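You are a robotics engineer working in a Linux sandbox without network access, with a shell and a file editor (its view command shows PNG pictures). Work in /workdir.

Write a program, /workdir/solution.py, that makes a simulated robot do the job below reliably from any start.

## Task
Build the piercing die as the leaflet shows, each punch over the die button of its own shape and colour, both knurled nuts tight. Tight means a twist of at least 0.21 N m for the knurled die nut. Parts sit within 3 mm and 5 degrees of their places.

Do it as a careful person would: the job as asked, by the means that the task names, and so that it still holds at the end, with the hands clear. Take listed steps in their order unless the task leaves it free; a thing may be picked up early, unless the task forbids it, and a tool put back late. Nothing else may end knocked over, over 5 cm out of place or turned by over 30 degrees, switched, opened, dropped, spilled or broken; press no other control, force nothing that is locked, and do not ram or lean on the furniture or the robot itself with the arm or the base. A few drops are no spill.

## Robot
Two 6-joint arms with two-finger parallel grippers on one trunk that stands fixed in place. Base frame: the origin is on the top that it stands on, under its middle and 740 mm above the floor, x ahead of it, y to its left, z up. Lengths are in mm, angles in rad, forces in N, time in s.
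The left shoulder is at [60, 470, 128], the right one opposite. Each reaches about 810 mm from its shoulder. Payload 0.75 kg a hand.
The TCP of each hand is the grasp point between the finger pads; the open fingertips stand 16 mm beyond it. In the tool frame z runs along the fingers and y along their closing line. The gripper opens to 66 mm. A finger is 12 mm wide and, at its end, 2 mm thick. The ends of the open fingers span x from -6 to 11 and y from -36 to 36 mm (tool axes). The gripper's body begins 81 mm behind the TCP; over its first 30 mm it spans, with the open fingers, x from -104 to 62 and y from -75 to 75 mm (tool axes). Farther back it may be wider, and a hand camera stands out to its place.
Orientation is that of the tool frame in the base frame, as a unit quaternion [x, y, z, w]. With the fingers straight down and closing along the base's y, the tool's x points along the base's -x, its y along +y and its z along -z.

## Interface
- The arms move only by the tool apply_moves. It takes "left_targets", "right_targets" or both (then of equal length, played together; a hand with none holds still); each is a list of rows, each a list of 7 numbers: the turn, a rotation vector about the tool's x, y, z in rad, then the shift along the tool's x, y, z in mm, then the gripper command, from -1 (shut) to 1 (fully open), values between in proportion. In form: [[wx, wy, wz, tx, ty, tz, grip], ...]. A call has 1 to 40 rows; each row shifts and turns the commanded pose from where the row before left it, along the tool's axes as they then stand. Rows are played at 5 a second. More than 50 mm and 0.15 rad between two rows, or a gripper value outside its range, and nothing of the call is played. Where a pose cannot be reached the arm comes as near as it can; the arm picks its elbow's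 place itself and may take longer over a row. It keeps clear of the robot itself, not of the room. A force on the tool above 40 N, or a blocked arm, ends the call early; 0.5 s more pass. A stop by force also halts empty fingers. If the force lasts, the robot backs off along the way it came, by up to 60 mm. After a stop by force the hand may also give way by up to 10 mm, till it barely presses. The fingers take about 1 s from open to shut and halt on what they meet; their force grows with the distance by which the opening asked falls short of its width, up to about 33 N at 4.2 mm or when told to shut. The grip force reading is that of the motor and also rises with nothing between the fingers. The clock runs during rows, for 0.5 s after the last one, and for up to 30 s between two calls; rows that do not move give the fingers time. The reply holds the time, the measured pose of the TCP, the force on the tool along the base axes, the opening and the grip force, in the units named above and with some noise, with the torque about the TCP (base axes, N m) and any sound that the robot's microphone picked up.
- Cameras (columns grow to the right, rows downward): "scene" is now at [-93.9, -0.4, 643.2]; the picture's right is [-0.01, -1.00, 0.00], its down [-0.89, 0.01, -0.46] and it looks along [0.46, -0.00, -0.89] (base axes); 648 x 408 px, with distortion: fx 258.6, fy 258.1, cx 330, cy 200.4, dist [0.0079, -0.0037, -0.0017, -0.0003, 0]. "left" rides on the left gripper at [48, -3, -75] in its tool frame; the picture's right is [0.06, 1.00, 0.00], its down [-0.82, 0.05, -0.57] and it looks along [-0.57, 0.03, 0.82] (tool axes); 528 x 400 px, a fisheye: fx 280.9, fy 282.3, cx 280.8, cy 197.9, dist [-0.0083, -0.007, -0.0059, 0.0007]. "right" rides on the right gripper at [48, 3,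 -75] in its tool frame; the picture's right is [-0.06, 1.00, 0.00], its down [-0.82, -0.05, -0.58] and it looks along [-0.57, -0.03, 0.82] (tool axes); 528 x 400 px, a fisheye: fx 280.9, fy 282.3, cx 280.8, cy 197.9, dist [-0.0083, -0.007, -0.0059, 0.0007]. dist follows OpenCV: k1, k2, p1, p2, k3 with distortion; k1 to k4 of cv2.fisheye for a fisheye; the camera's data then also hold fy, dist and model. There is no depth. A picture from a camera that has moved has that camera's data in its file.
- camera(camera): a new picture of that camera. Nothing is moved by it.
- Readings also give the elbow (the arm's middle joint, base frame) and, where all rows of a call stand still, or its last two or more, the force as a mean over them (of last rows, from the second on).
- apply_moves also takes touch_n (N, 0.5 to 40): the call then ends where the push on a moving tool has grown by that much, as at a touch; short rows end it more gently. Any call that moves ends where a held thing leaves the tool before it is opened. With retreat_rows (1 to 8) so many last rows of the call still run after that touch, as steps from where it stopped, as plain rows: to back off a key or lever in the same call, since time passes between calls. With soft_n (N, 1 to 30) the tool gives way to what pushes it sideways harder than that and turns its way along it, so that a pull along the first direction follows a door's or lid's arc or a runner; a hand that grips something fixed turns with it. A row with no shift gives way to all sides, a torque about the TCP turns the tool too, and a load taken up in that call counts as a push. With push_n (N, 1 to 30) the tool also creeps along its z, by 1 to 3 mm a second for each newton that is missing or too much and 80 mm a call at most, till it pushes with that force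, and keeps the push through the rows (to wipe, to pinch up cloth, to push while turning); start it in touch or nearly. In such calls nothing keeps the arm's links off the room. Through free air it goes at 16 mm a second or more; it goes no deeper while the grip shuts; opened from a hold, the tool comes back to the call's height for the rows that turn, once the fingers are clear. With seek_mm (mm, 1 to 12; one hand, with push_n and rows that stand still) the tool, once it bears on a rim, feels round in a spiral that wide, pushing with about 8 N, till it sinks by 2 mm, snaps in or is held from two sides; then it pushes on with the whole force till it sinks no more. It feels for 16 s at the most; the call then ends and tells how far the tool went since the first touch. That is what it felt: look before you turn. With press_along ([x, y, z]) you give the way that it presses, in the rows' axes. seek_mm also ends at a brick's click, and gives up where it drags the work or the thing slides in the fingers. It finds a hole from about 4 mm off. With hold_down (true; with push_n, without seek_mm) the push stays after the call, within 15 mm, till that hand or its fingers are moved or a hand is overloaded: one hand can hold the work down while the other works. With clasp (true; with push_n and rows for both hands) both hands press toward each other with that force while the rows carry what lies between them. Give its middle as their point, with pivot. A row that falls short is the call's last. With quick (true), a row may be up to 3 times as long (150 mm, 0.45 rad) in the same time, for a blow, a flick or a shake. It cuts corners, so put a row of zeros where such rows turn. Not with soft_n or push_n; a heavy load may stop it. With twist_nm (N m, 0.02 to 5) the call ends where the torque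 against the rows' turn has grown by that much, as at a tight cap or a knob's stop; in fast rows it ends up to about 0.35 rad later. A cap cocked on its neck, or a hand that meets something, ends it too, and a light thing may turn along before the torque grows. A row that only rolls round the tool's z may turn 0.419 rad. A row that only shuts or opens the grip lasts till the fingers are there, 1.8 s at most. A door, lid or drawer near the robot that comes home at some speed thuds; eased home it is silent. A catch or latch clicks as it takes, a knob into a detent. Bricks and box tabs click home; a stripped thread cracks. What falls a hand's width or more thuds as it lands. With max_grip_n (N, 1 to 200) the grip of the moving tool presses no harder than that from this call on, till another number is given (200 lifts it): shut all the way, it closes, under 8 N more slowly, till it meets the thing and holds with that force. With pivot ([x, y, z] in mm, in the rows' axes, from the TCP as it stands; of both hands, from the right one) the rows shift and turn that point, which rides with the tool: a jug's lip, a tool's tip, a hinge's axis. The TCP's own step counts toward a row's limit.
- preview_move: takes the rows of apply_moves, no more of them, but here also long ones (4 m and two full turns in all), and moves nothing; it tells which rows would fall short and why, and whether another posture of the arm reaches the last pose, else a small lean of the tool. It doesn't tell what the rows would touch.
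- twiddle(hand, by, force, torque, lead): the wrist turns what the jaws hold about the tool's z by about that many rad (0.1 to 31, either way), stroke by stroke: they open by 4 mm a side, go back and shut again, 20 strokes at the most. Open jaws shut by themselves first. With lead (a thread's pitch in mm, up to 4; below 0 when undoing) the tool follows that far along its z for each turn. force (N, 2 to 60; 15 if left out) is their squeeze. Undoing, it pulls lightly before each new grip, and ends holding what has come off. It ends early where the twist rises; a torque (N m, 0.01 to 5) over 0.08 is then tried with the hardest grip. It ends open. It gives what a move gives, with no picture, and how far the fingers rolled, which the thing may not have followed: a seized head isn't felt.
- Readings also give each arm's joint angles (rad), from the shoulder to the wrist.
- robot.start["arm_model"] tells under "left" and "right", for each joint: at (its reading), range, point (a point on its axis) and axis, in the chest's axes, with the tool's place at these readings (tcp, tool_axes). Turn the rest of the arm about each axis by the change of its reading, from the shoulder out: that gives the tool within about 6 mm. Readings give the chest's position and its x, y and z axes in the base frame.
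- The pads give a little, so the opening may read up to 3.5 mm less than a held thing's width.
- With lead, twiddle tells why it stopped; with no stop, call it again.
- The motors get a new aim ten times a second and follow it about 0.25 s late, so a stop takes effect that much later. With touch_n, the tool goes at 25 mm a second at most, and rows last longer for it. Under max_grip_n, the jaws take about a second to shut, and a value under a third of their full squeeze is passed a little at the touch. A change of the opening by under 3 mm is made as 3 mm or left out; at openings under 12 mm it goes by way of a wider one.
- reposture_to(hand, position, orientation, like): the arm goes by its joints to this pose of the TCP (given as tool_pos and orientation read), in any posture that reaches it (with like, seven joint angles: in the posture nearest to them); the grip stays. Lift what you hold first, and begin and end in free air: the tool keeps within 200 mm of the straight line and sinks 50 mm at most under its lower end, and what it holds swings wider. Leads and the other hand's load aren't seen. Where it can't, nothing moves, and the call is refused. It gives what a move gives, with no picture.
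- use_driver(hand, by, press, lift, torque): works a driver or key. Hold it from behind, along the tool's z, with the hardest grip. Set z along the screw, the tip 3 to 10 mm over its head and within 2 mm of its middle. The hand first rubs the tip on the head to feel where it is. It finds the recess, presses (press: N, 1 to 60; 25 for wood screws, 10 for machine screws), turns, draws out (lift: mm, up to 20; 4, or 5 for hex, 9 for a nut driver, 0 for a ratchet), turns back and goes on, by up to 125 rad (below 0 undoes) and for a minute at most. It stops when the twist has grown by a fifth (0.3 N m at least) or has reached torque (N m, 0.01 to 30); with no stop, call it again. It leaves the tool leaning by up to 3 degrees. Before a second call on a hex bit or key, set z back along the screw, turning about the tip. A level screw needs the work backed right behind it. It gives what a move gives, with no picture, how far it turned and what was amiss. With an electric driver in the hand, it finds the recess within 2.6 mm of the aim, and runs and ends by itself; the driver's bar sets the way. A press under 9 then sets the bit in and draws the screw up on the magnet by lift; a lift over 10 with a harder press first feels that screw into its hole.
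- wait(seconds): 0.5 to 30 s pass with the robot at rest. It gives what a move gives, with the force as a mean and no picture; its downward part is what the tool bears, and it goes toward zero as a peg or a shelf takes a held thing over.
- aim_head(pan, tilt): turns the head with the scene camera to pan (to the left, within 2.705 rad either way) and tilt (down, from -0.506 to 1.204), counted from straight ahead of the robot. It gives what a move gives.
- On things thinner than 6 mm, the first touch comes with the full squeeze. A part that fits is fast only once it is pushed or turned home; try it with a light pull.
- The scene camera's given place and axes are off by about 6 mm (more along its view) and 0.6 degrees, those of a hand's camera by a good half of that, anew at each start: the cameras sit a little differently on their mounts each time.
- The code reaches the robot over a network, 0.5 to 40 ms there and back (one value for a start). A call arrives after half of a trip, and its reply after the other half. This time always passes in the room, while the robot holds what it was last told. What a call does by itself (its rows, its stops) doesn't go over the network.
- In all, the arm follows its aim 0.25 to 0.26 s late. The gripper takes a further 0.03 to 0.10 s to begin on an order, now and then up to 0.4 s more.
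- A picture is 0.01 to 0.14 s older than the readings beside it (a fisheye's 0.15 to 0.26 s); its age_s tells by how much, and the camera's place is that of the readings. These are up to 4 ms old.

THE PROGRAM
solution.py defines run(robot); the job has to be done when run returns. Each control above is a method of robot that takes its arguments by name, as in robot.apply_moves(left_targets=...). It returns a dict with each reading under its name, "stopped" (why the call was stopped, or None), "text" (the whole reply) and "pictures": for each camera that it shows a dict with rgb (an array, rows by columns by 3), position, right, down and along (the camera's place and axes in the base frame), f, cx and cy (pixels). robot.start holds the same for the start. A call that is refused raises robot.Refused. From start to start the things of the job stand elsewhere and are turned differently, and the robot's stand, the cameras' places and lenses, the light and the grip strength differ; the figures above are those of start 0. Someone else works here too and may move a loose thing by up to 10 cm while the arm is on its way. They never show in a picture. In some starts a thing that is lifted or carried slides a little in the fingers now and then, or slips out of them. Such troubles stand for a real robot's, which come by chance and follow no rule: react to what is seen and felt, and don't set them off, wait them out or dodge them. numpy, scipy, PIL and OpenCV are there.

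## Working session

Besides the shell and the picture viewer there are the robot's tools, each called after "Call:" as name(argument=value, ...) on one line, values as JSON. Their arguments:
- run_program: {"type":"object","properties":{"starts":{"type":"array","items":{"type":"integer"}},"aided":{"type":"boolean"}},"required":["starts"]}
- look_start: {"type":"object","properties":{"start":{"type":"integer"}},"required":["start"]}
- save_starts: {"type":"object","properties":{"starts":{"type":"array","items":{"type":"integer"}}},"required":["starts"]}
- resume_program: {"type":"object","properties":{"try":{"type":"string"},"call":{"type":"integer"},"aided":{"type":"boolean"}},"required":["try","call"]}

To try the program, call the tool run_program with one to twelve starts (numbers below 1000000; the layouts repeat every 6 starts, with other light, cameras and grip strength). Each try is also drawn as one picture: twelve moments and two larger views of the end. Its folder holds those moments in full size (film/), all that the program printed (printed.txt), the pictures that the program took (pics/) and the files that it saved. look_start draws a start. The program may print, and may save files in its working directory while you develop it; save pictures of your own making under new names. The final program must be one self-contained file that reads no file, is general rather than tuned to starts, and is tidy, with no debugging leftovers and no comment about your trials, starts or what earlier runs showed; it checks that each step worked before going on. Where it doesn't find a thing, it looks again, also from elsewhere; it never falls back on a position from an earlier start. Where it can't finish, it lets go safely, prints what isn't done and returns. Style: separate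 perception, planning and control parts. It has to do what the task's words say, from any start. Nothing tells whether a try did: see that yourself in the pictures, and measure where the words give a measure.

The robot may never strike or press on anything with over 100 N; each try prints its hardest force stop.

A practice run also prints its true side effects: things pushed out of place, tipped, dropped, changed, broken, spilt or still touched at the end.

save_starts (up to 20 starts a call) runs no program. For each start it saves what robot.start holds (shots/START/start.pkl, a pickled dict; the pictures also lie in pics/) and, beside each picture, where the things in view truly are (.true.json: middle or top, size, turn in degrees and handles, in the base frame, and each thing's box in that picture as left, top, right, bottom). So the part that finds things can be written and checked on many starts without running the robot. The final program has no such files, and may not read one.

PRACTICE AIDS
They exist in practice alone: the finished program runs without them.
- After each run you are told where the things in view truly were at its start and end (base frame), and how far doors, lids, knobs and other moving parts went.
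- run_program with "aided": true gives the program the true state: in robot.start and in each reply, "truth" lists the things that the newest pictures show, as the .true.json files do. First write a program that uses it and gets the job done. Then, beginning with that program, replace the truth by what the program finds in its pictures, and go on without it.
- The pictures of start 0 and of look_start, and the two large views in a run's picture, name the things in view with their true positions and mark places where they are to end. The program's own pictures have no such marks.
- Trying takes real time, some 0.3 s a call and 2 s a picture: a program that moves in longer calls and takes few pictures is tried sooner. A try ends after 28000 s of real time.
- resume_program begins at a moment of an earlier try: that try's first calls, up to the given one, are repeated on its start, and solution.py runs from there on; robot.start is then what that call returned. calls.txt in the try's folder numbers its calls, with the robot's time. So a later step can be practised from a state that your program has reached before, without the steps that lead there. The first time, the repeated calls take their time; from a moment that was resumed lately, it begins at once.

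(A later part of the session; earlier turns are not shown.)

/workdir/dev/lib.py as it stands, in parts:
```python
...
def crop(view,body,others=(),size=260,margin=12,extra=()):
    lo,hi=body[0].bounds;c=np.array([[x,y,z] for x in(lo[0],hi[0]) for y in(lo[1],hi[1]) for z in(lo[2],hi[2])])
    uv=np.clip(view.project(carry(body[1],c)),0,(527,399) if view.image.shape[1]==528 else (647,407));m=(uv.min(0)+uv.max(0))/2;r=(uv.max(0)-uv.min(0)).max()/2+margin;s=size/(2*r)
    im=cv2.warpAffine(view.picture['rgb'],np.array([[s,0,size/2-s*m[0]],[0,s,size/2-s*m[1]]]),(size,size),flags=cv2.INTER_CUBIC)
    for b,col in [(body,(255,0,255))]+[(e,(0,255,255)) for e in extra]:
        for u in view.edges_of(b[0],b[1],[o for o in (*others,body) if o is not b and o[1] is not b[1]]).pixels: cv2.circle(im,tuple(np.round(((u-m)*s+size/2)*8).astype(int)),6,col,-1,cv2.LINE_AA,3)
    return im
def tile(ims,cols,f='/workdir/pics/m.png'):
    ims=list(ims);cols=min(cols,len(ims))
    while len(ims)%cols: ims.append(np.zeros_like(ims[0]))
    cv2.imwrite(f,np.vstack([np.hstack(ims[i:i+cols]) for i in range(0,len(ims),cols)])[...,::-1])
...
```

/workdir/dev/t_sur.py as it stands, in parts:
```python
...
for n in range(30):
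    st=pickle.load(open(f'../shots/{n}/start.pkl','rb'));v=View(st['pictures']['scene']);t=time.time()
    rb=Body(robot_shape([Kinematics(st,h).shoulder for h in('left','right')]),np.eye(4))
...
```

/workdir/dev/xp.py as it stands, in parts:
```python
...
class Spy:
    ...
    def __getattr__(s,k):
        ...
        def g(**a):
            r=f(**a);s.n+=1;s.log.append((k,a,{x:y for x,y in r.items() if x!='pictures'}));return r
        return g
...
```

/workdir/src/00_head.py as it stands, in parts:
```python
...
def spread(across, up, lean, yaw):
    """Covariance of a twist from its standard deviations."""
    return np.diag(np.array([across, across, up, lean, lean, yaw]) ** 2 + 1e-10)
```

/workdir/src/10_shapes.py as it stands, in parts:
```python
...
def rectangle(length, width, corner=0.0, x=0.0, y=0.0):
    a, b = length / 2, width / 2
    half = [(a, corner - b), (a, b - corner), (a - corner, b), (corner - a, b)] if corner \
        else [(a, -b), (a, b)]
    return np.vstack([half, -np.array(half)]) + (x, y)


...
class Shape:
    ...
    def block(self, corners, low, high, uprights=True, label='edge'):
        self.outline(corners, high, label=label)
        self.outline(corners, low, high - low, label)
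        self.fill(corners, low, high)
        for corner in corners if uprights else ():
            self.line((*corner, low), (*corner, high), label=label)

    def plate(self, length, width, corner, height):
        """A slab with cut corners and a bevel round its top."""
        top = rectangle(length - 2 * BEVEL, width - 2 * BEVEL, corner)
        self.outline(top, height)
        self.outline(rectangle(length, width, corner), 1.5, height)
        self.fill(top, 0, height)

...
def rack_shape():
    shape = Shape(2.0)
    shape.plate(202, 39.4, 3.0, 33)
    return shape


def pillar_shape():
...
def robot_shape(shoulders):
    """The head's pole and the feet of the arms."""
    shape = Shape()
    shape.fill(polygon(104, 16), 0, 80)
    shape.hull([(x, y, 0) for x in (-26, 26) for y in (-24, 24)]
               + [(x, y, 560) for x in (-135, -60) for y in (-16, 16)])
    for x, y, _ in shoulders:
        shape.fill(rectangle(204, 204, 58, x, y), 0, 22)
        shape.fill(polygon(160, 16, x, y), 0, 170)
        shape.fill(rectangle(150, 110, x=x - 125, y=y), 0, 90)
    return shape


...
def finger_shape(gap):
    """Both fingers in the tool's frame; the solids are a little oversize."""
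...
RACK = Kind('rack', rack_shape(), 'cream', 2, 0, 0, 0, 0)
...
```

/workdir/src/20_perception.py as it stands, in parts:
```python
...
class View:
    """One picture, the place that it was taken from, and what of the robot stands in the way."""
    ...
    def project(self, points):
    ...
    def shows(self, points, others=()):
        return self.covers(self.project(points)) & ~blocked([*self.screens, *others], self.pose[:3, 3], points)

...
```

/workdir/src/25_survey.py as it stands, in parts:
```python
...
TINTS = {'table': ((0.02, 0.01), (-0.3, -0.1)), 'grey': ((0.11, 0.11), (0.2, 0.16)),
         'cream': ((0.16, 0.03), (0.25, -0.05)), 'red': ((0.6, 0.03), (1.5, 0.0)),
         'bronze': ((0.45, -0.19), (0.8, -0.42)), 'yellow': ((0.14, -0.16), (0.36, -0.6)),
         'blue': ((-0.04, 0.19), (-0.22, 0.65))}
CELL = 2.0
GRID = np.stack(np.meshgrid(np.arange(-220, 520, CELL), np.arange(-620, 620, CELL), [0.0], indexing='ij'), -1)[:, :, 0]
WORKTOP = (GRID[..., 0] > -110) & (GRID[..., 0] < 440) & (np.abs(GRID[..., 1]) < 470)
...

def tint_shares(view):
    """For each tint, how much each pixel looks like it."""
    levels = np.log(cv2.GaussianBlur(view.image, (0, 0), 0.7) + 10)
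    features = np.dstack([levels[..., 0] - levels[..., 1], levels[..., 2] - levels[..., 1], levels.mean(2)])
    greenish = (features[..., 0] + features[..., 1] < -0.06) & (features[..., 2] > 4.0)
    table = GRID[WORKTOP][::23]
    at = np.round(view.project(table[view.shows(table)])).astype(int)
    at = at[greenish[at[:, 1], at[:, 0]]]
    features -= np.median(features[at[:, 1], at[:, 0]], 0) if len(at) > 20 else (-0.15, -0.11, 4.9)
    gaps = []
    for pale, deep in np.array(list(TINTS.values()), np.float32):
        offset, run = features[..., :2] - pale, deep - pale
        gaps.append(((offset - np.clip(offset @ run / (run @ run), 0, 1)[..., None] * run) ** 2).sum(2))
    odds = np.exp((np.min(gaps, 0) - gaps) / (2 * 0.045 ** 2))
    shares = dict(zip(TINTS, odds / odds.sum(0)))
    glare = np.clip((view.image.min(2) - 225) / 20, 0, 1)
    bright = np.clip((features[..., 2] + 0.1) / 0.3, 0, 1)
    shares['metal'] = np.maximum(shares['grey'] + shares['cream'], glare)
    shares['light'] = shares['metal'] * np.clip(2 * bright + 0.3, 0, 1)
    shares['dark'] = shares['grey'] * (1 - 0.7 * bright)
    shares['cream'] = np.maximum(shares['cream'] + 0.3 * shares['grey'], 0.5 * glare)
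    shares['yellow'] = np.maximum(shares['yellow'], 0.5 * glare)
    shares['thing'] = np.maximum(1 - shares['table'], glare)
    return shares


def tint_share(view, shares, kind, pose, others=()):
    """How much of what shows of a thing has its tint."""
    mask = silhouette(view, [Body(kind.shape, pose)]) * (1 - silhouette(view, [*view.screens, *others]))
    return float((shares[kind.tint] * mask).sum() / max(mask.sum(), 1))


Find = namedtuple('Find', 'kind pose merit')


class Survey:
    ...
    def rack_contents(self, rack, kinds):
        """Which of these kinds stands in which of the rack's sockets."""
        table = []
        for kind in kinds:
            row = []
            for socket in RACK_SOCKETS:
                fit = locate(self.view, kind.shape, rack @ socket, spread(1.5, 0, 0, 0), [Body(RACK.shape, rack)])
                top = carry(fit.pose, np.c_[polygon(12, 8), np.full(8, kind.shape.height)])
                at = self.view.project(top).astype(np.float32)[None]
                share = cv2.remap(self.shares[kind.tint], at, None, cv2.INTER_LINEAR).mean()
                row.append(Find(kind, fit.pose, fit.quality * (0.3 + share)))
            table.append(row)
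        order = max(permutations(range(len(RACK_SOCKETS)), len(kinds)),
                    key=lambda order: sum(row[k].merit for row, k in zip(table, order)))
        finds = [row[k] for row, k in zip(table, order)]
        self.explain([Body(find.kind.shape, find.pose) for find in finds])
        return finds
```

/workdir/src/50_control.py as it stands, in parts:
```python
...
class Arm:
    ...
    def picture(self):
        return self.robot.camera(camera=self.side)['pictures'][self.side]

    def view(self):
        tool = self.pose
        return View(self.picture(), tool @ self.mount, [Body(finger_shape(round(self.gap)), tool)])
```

```bash
cd /workdir/dev; sed -i 's/\[(x, y, 560) for x in (-135, -60) for y in (-16, 16)\]/[(x, y, 400) for x in (-120, -45) for y in (-20, 20)]/' ../src/10_shapes.py; sed -i 's/^CELL = 2.0/CELL = 2.5/' ../src/25_survey.py; python3 t_sur.py 2>&1 | cut -c1-230
```

```text
0 4.0s [ 0.05 -0.39] [140.37  48.5  -90.07] 0.62 0.61 ['die pillar [-5.16 14.75] 0 0.75', 'die pillar [-5.82 15.02] 0 0.79', 'round piercing punch [ 2.29 21.76] 0 0.15', 'diamond piercing punch [  2.33 -61.81] 0 0.18', 'cross pier
1 4.1s [-3.16  3.14] [136.92  52.43 -90.12] 0.55 0.64 ['MISSING top shoe', 'die pillar [-5.08 10.16] 0 0.74', 'die pillar [-6.14 11.16] 0 0.90', 'round piercing punch [ 2.08 18.83] 0 0.12', 'cross piercing punch [ 1.77 18.85] -0 0
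2 4.0s [ 11.34 -12.02] [167.81  36.21 -91.04] 0.21 0.41 ['die pillar [ 171.64 -117.58] 0 0.73', 'die pillar [171.64 -79.58] 0 0.73', 'round die button [ 84.08 120.9 ] -36 0.11', 'diamond die button [-202.95 -294.35] 21 0.38', 'cro
3 4.0s [0.25 9.04] [158.64   8.27  89.58] 0.64 0.54 []
4 3.9s [-6.81 -3.35] [394.53 270.94 -89.17] 0.16 0.48 []
5 3.9s [4.07 5.77] [163.1  -43.6   89.68] 0.65 0.55 []
6 4.1s [-11.54 -10.53] [129.07  39.75  89.85] 0.64 0.61 ['die pillar [-4.99 10.76] 0 0.66', 'die pillar [-5.6  11.74] 0 0.74', 'round piercing punch [-1.6  12.13] 0 0.12', 'diamond piercing punch [ 2.79 13.55] -0 0.26', 'cross pie
7 4.3s [ 9.61 -1.82] [151.12  47.68 -90.5 ] 0.6 0.61 ['die pillar [-5.5   9.72] 0 0.74', 'die pillar [-6.28 11.5 ] 0 0.71', 'round piercing punch [-3.7  8.3] 0 0.37', 'cross piercing punch [-3.46 10.75] -0 0.20']
8 4.2s [-1.08 10.25] [158.49   9.44  90.11] 0.53 0.59 []
9 4.0s [ 2.69 -0.16] [162.63   0.87  89.98] 0.72 0.54 []
10 4.0s [11.95  4.16] [400.26  70.37  81.58] 0.22 0.49 []
11 3.9s [11.59  0.62] [172.21 -47.92  90.03] 0.58 0.59 []
12 4.1s [0.82 8.54] [140.36  58.97  89.39] 0.68 0.61 ['die pillar [  0.   142.03] 0 0.27', 'die pillar [  0.   104.03] 0 0.27', 'round piercing punch [ -1.16 -60.79] 0 0.14', 'diamond piercing punch [ -0.73 -61.1 ] -1 0.12', 'cros
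13 4.0s [5.38 1.36] [143.34  52.9   90.12] 0.53 0.59 ['die pillar [ 0.   98.84] 0 0.24', 'die pillar [ 0.   60.84] 0 0.24', 'round piercing punch [  0.74 -63.08] 0 0.15', 'diamond piercing punch [ -0.47 -22.3 ] 0 0.18', 'cross pie
14 4.1s [11.46  1.32] [168.3    1.37 -90.5 ] 0.45 0.42 ['die pillar [ 187.25 -225.88] 0 0.70', 'die pillar [ 187.25 -187.88] 0 0.70', 'round die button [123.04 237.54] -10 0.12', 'round piercing punch [193.22 -69.81] 0 0.09', 'dia
15 4.1s [4.94 1.79] [164.65   0.7   90.02] 0.43 0.52 []
16 4.2s [-10.12   6.32] [395.71 282.56 -88.26] 0.15 0.5 []
17 4.0s [10.6 -0.5] [168.48 -53.95  89.45] 0.57 0.51 ['punch plate [-3.87 -8.21] -0 0.74', 'knurled die nut [-5.77 -8.19] 0 0.68']
18 4.2s [-1.67  8.74] [138.67  57.34 -90.16] 0.65 0.61 ['die pillar [-5.09  7.49] 0 0.70', 'die pillar [-6.12  8.81] 0 0.76', 'cross piercing punch [ 1.85 16.07] -0 0.11']
19 4.2s [ -1.62 -11.39] [138.3   38.63 -90.01] 0.52 0.63 ['MISSING top shoe', 'die pillar [-4.48 13.03] 0 0.65', 'die pillar [-6.47 12.29] 0 0.84', 'punch plate [-261.88 -453.05] -177 0.27', 'round piercing punch [ 2.06 20.66] 0 0
20 4.1s [3.24 9.37] [161.28  11.28 -90.6 ] 0.56 0.53 ['diamond die button [-197.96 -293.77] 19 0.25', 'knurled die nut [  64.64 -192.36] 0 0.64']
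21 3.8s [4.6  8.44] [163.9    4.53 -89.67] 0.47 0.54 []
22 3.6s [3.48 0.88] [164.21  48.13  90.8 ] 0.39 0.5 []
23 3.3s [1.47 7.03] [161.46 -44.75  90.17] 0.46 0.5 []
24 3.5s [1.69 3.11] [141.72  51.94  90.29] 0.62 0.56 ['die pillar [-0.33 14.53] 0 0.43', 'die pillar [-4.26 14.19] 0 0.54', 'round piercing punch [  4.89 -20.51] 0 0.15', 'diamond piercing punch [ 2.84 15.95] 0 0.15', 'cross pierc
25 3.4s [-5.67 -0.66] [134.38  45.72 -89.86] 0.48 0.62 ['die pillar [0.   9.52] 0 0.84', 'die pillar [-1.66 11.64] 0 0.74', 'punch plate [-2.63 -8.83] 1 0.63', 'diamond piercing punch [  0.43 -73.98] 0 0.21', 'cross piercing punch
26 3.3s [-7.52  3.56] [149.98   4.53  89.34] 0.56 0.43 []
27 3.3s [-2.21  8.98] [157.68  10.79 -89.9 ] 0.58 0.52 []
28 3.3s [0.52 2.18] [159.54  51.93 -90.31] 0.51 0.55 []
29 3.2s [-4.01 -3.43] [155.36 -56.72 -90.11] 0.47 0.54 ['knurled die nut [-4.92 -9.87] 0 0.61']
die pillar [0.24 0.64 1.13]; round die button [0.11 0.15 0.82]; diamond die button [0.21 0.31 0.64]; cross die button [0.73 0.78 0.83]; bronze stripper [0.68 0.71 0.78]; pillar spring [0.39 0.51 0.64]; punch plate [0.27 0.63 0.75]
```

```bash
cd /workdir/dev; cat > v_sur.py <<'E'
from t_parts import *
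COL={'table':(60,110,60),'dark':(30,30,30),'light':(255,255,255),'cream':(230,200,150),'red':(255,0,0),'bronze':(255,130,0),'yellow':(255,255,0),'blue':(0,80,255)}
ims=[]
for n in map(int,sys.argv[1:]):
    st=pickle.load(open(f'../shots/{n}/start.pkl','rb'));v=View(st['pictures']['scene']);sh=tint_shares(v)
    w=sum(sh[k]**3 for k in COL);c=sum(sh[k][...,None]**3*np.array(x) for k,x in COL.items())/(w[...,None]+1e-6)
    for im in(v.picture['rgb'],c.astype(np.uint8)):ims.append(put(cv2.resize(im[120:330,120:540],None,fx=1.85,fy=1.85,interpolation=cv2.INTER_CUBIC),str(n)))
tile(ims,2)
E
python3 v_sur.py 0 1 2 4
```

```text
(no output)
```

View /workdir/pics/m.png

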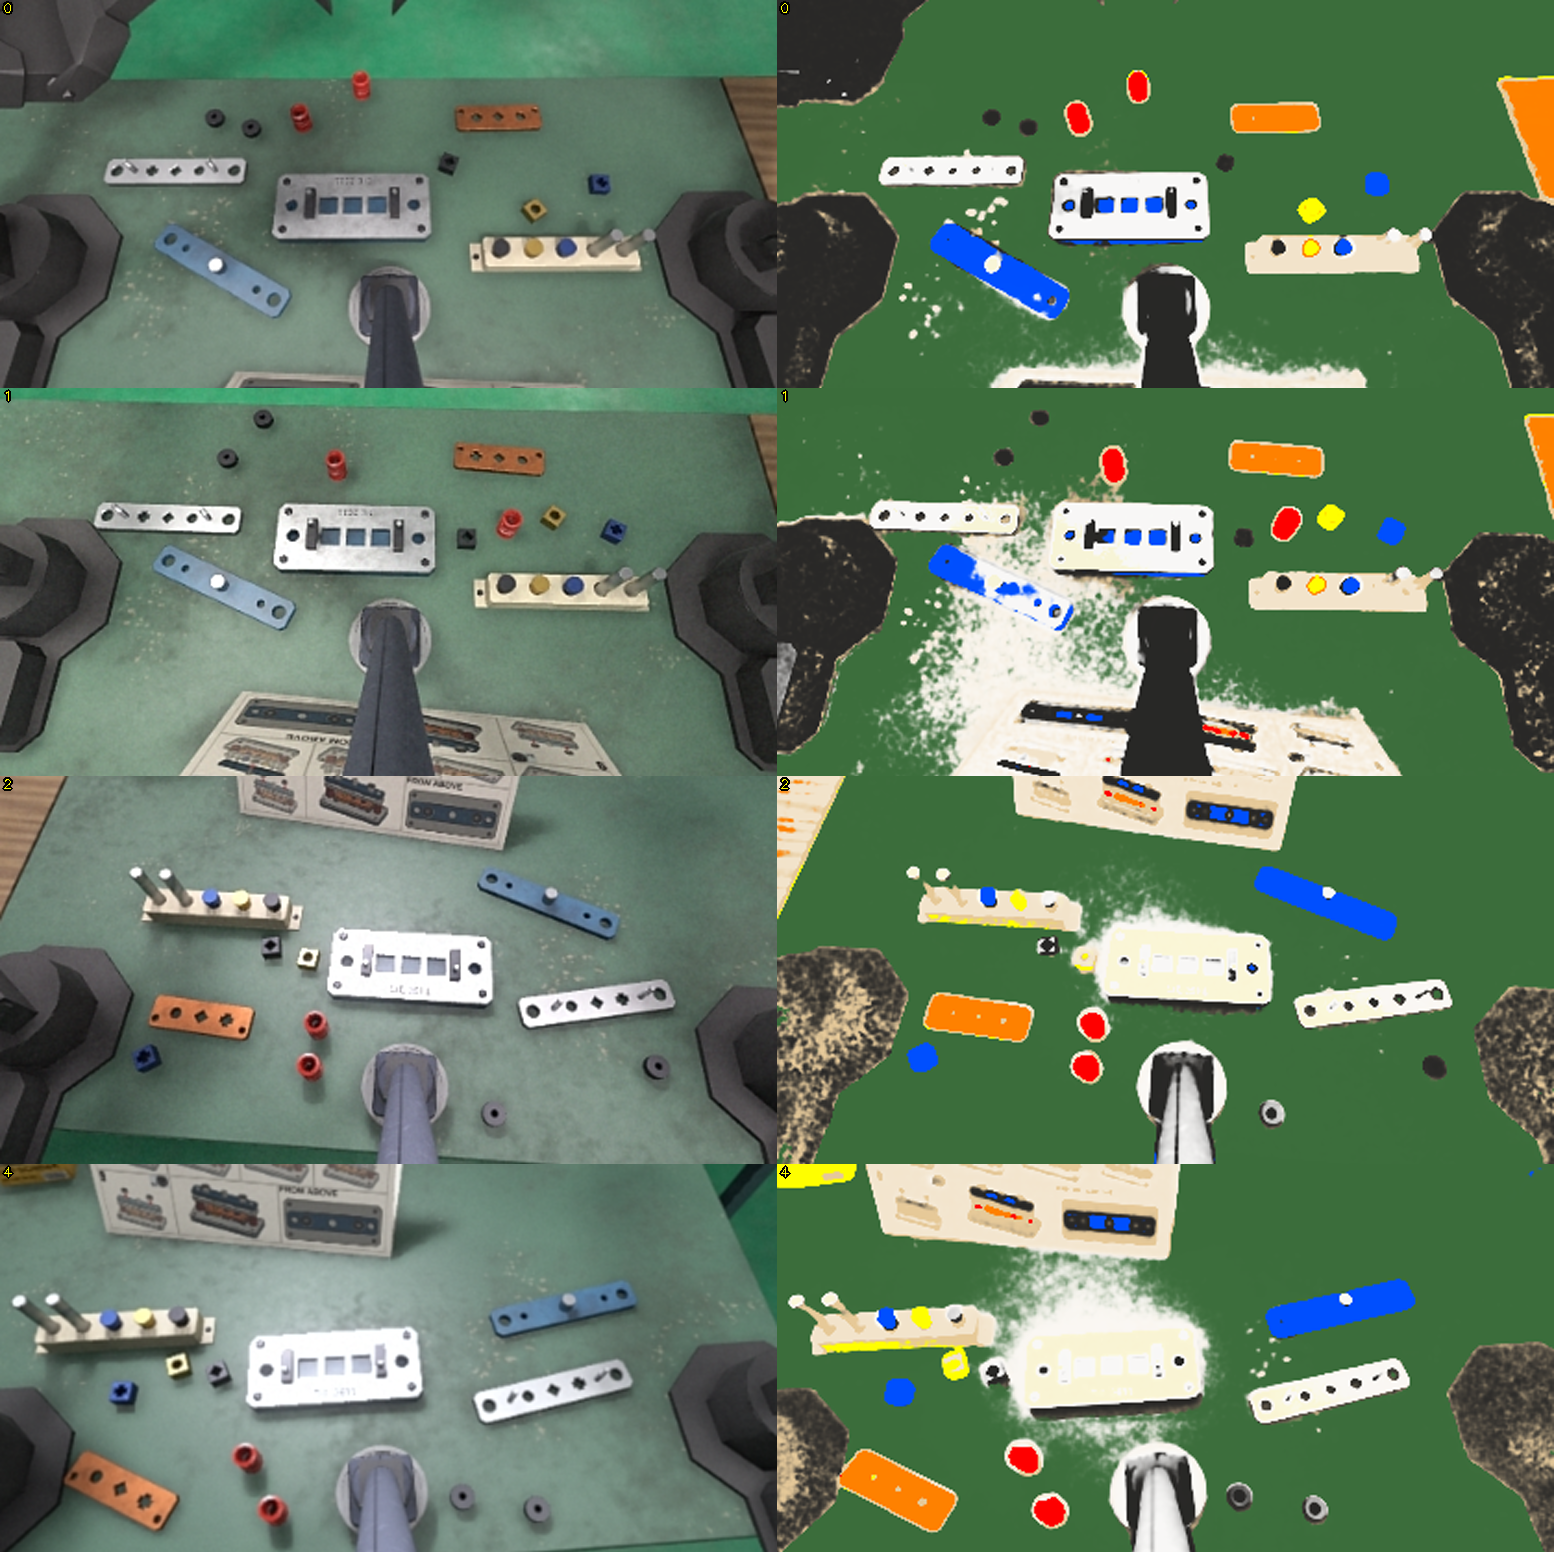

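```bash
cd /workdir; python3 - <<'E'
s=open('src/25_survey.py').read()
a=s.index("def tint_shares");b=s.index("def tint_share(view")
s=s[:a]+'''def tint_shares(view):
    """For each tint, how much each pixel looks like it."""
    levels = np.log(cv2.GaussianBlur(view.image, (0, 0), 0.7) + 10)
    features = np.dstack([levels[..., 0] - levels[..., 1], levels[..., 2] - levels[..., 1], levels.mean(2)])
    greenish = (features[..., 0] + features[..., 1] < -0.06) & (features[..., 2] > 4.0)
    table = GRID[WORKTOP][::23]
    at = np.round(view.project(table[view.shows(table)])).astype(int)
    at = at[greenish[at[:, 1], at[:, 0]]]
    features -= np.median(features[at[:, 1], at[:, 0]], 0) if len(at) > 20 else (-0.15, -0.11, 4.9)
    gaps = []
    for pale, deep in np.array(list(TINTS.values()), np.float32):
        offset, run = features[..., :2] - pale, deep - pale
        gaps.append(((offset - np.clip(offset @ run / (run @ run), 0, 1)[..., None] * run) ** 2).sum(2))
    odds = np.exp((np.min(gaps, 0) - gaps) / (2 * 0.045 ** 2))
    shares = dict(zip(TINTS, odds / odds.sum(0)))

    # Sheen bleaches the table: grow it into whatever differs only gradually from it.
    bare = np.float32(shares['table'] ** 4)
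    for _ in range(6):
        around = cv2.GaussianBlur(features * bare[..., None], (0, 0), 7) / (cv2.GaussianBlur(bare, (0, 0), 7)[..., None] + 1e-6)
        alike = np.exp(-0.5 * (((features - around) / np.float32((0.045, 0.045, 0.13))) ** 2).sum(2) ** 2)
        bare = np.float32(np.maximum(shares['table'] ** 4, alike))
    glare = np.clip((view.image.min(2) - 225) / 20, 0, 1)
    thing = np.maximum((1 - shares['table']) * (1 - alike), glare)
    brighter = np.clip((features - around)[..., 2] / 0.3 + 0.4, 0, 1)
    shares['metal'] = np.maximum(shares['grey'] + shares['cream'], glare)
    shares['light'] = shares['metal'] * np.clip(brighter + 0.4, 0, 1)
    shares['dark'] = shares['grey'] * (1 - 0.7 * brighter) * (1 - glare)
    shares['blue'] = shares['blue'] + 0.2 * shares['grey']
    shares['yellow'] = np.maximum(shares['yellow'] + 0.3 * shares['cream'], 0.5 * glare)
    shares['cream'] = np.maximum(shares['cream'] + 0.3 * shares['grey'], 0.5 * glare)
    return {'thing': thing, **{tint: share * thing for tint, share in shares.items()}}


'''+s[b:]
s=s.replace("rack @ socket, spread(1.5, 0, 0, 0)","rack @ socket, spread(2.5, 0, 0, 0)")
open('src/25_survey.py','w').write(s)
s=open('src/10_shapes.py').read()
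s=s.replace("    shape.plate(202, 39.4, 3.0, 33)\n","""    shape.plate(202, 39.4, 3.0, 33)
    for side in (-1, 1):
        shape.block(rectangle(20, 38, x=side * 111), 0, 4, False)
""")
open('src/10_shapes.py','w').write(s)
s=open('dev/v_sur.py').read().replace("sh=tint_shares(v)","sh=tint_shares(v);sh['table']=1-sh['thing']");open('dev/v_sur.py','w').write(s)
E
cd dev; python3 t_sur.py 2>&1 | cut -c1-200 | grep -v '\[\]$'; python3 - <<'E'
from t_parts import *
V,names,pose,p=pickle.load(open('b004.pkl','rb'));views=[View(a,b,[Body(finger_shape(66),c)]) for a,b,c in V];R=Body(RACK.shape,pose[-2])
tile([crop(views[i],R,size=520,margin=0) for i in(17,18,19)],3)
E
```

```text
8 3.5s [-1.22 10.56] [158.49   9.44  90.11] 0.78 0.58 ['diamond die button [-1.26  1.96] 26 0.32']
14 3.6s [11.04  1.38] [168.3    1.42 -90.51] 0.63 0.36 ['die pillar [ 179.35 -227.19] 0 0.66', 'die pillar [ 179.35 -189.19] 0 0.66', 'round piercing punch [182.46 -57.61] 0 0.38', 'diamond piercing p
17 3.6s [10.52 -0.43] [168.49 -53.98  89.64] 0.66 0.49 ['punch plate [-3.78 -8.27] -0 0.76', 'knurled die nut [-5.8  -8.12] 0 0.55']
20 4.0s [3.17 9.82] [161.27  11.28 -90.6 ] 0.75 0.51 ['diamond die button [-2.83  2.07] 32 0.31']
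25 3.8s [-5.28 -0.01] [134.34  45.65 -89.65] 0.62 0.57 ['punch plate [-3.02 -9.48] 1 0.75', 'knurled die nut [-4.53 -8.05] 0 0.70', 'knurled die nut [-6.27 -6.99] 0 0.68']
26 3.9s [-7.5   3.56] [149.96   4.53  89.35] 0.67 0.34 ['die pillar [207.31 -91.61] 0 0.69', 'die pillar [207.31 -53.61] 0 0.69', 'round piercing punch [188.26 -95.42] 0 0.27', 'diamond piercing punch
die pillar [0.66 0.83 1.12]; round die button [0.4  0.44 0.82]; diamond die button [0.31 0.52 0.6 ]; cross die button [0.75 0.78 0.83]; bronze stripper [0.7  0.71 0.79]; pillar spring [0.47 0.57 0.69]
```

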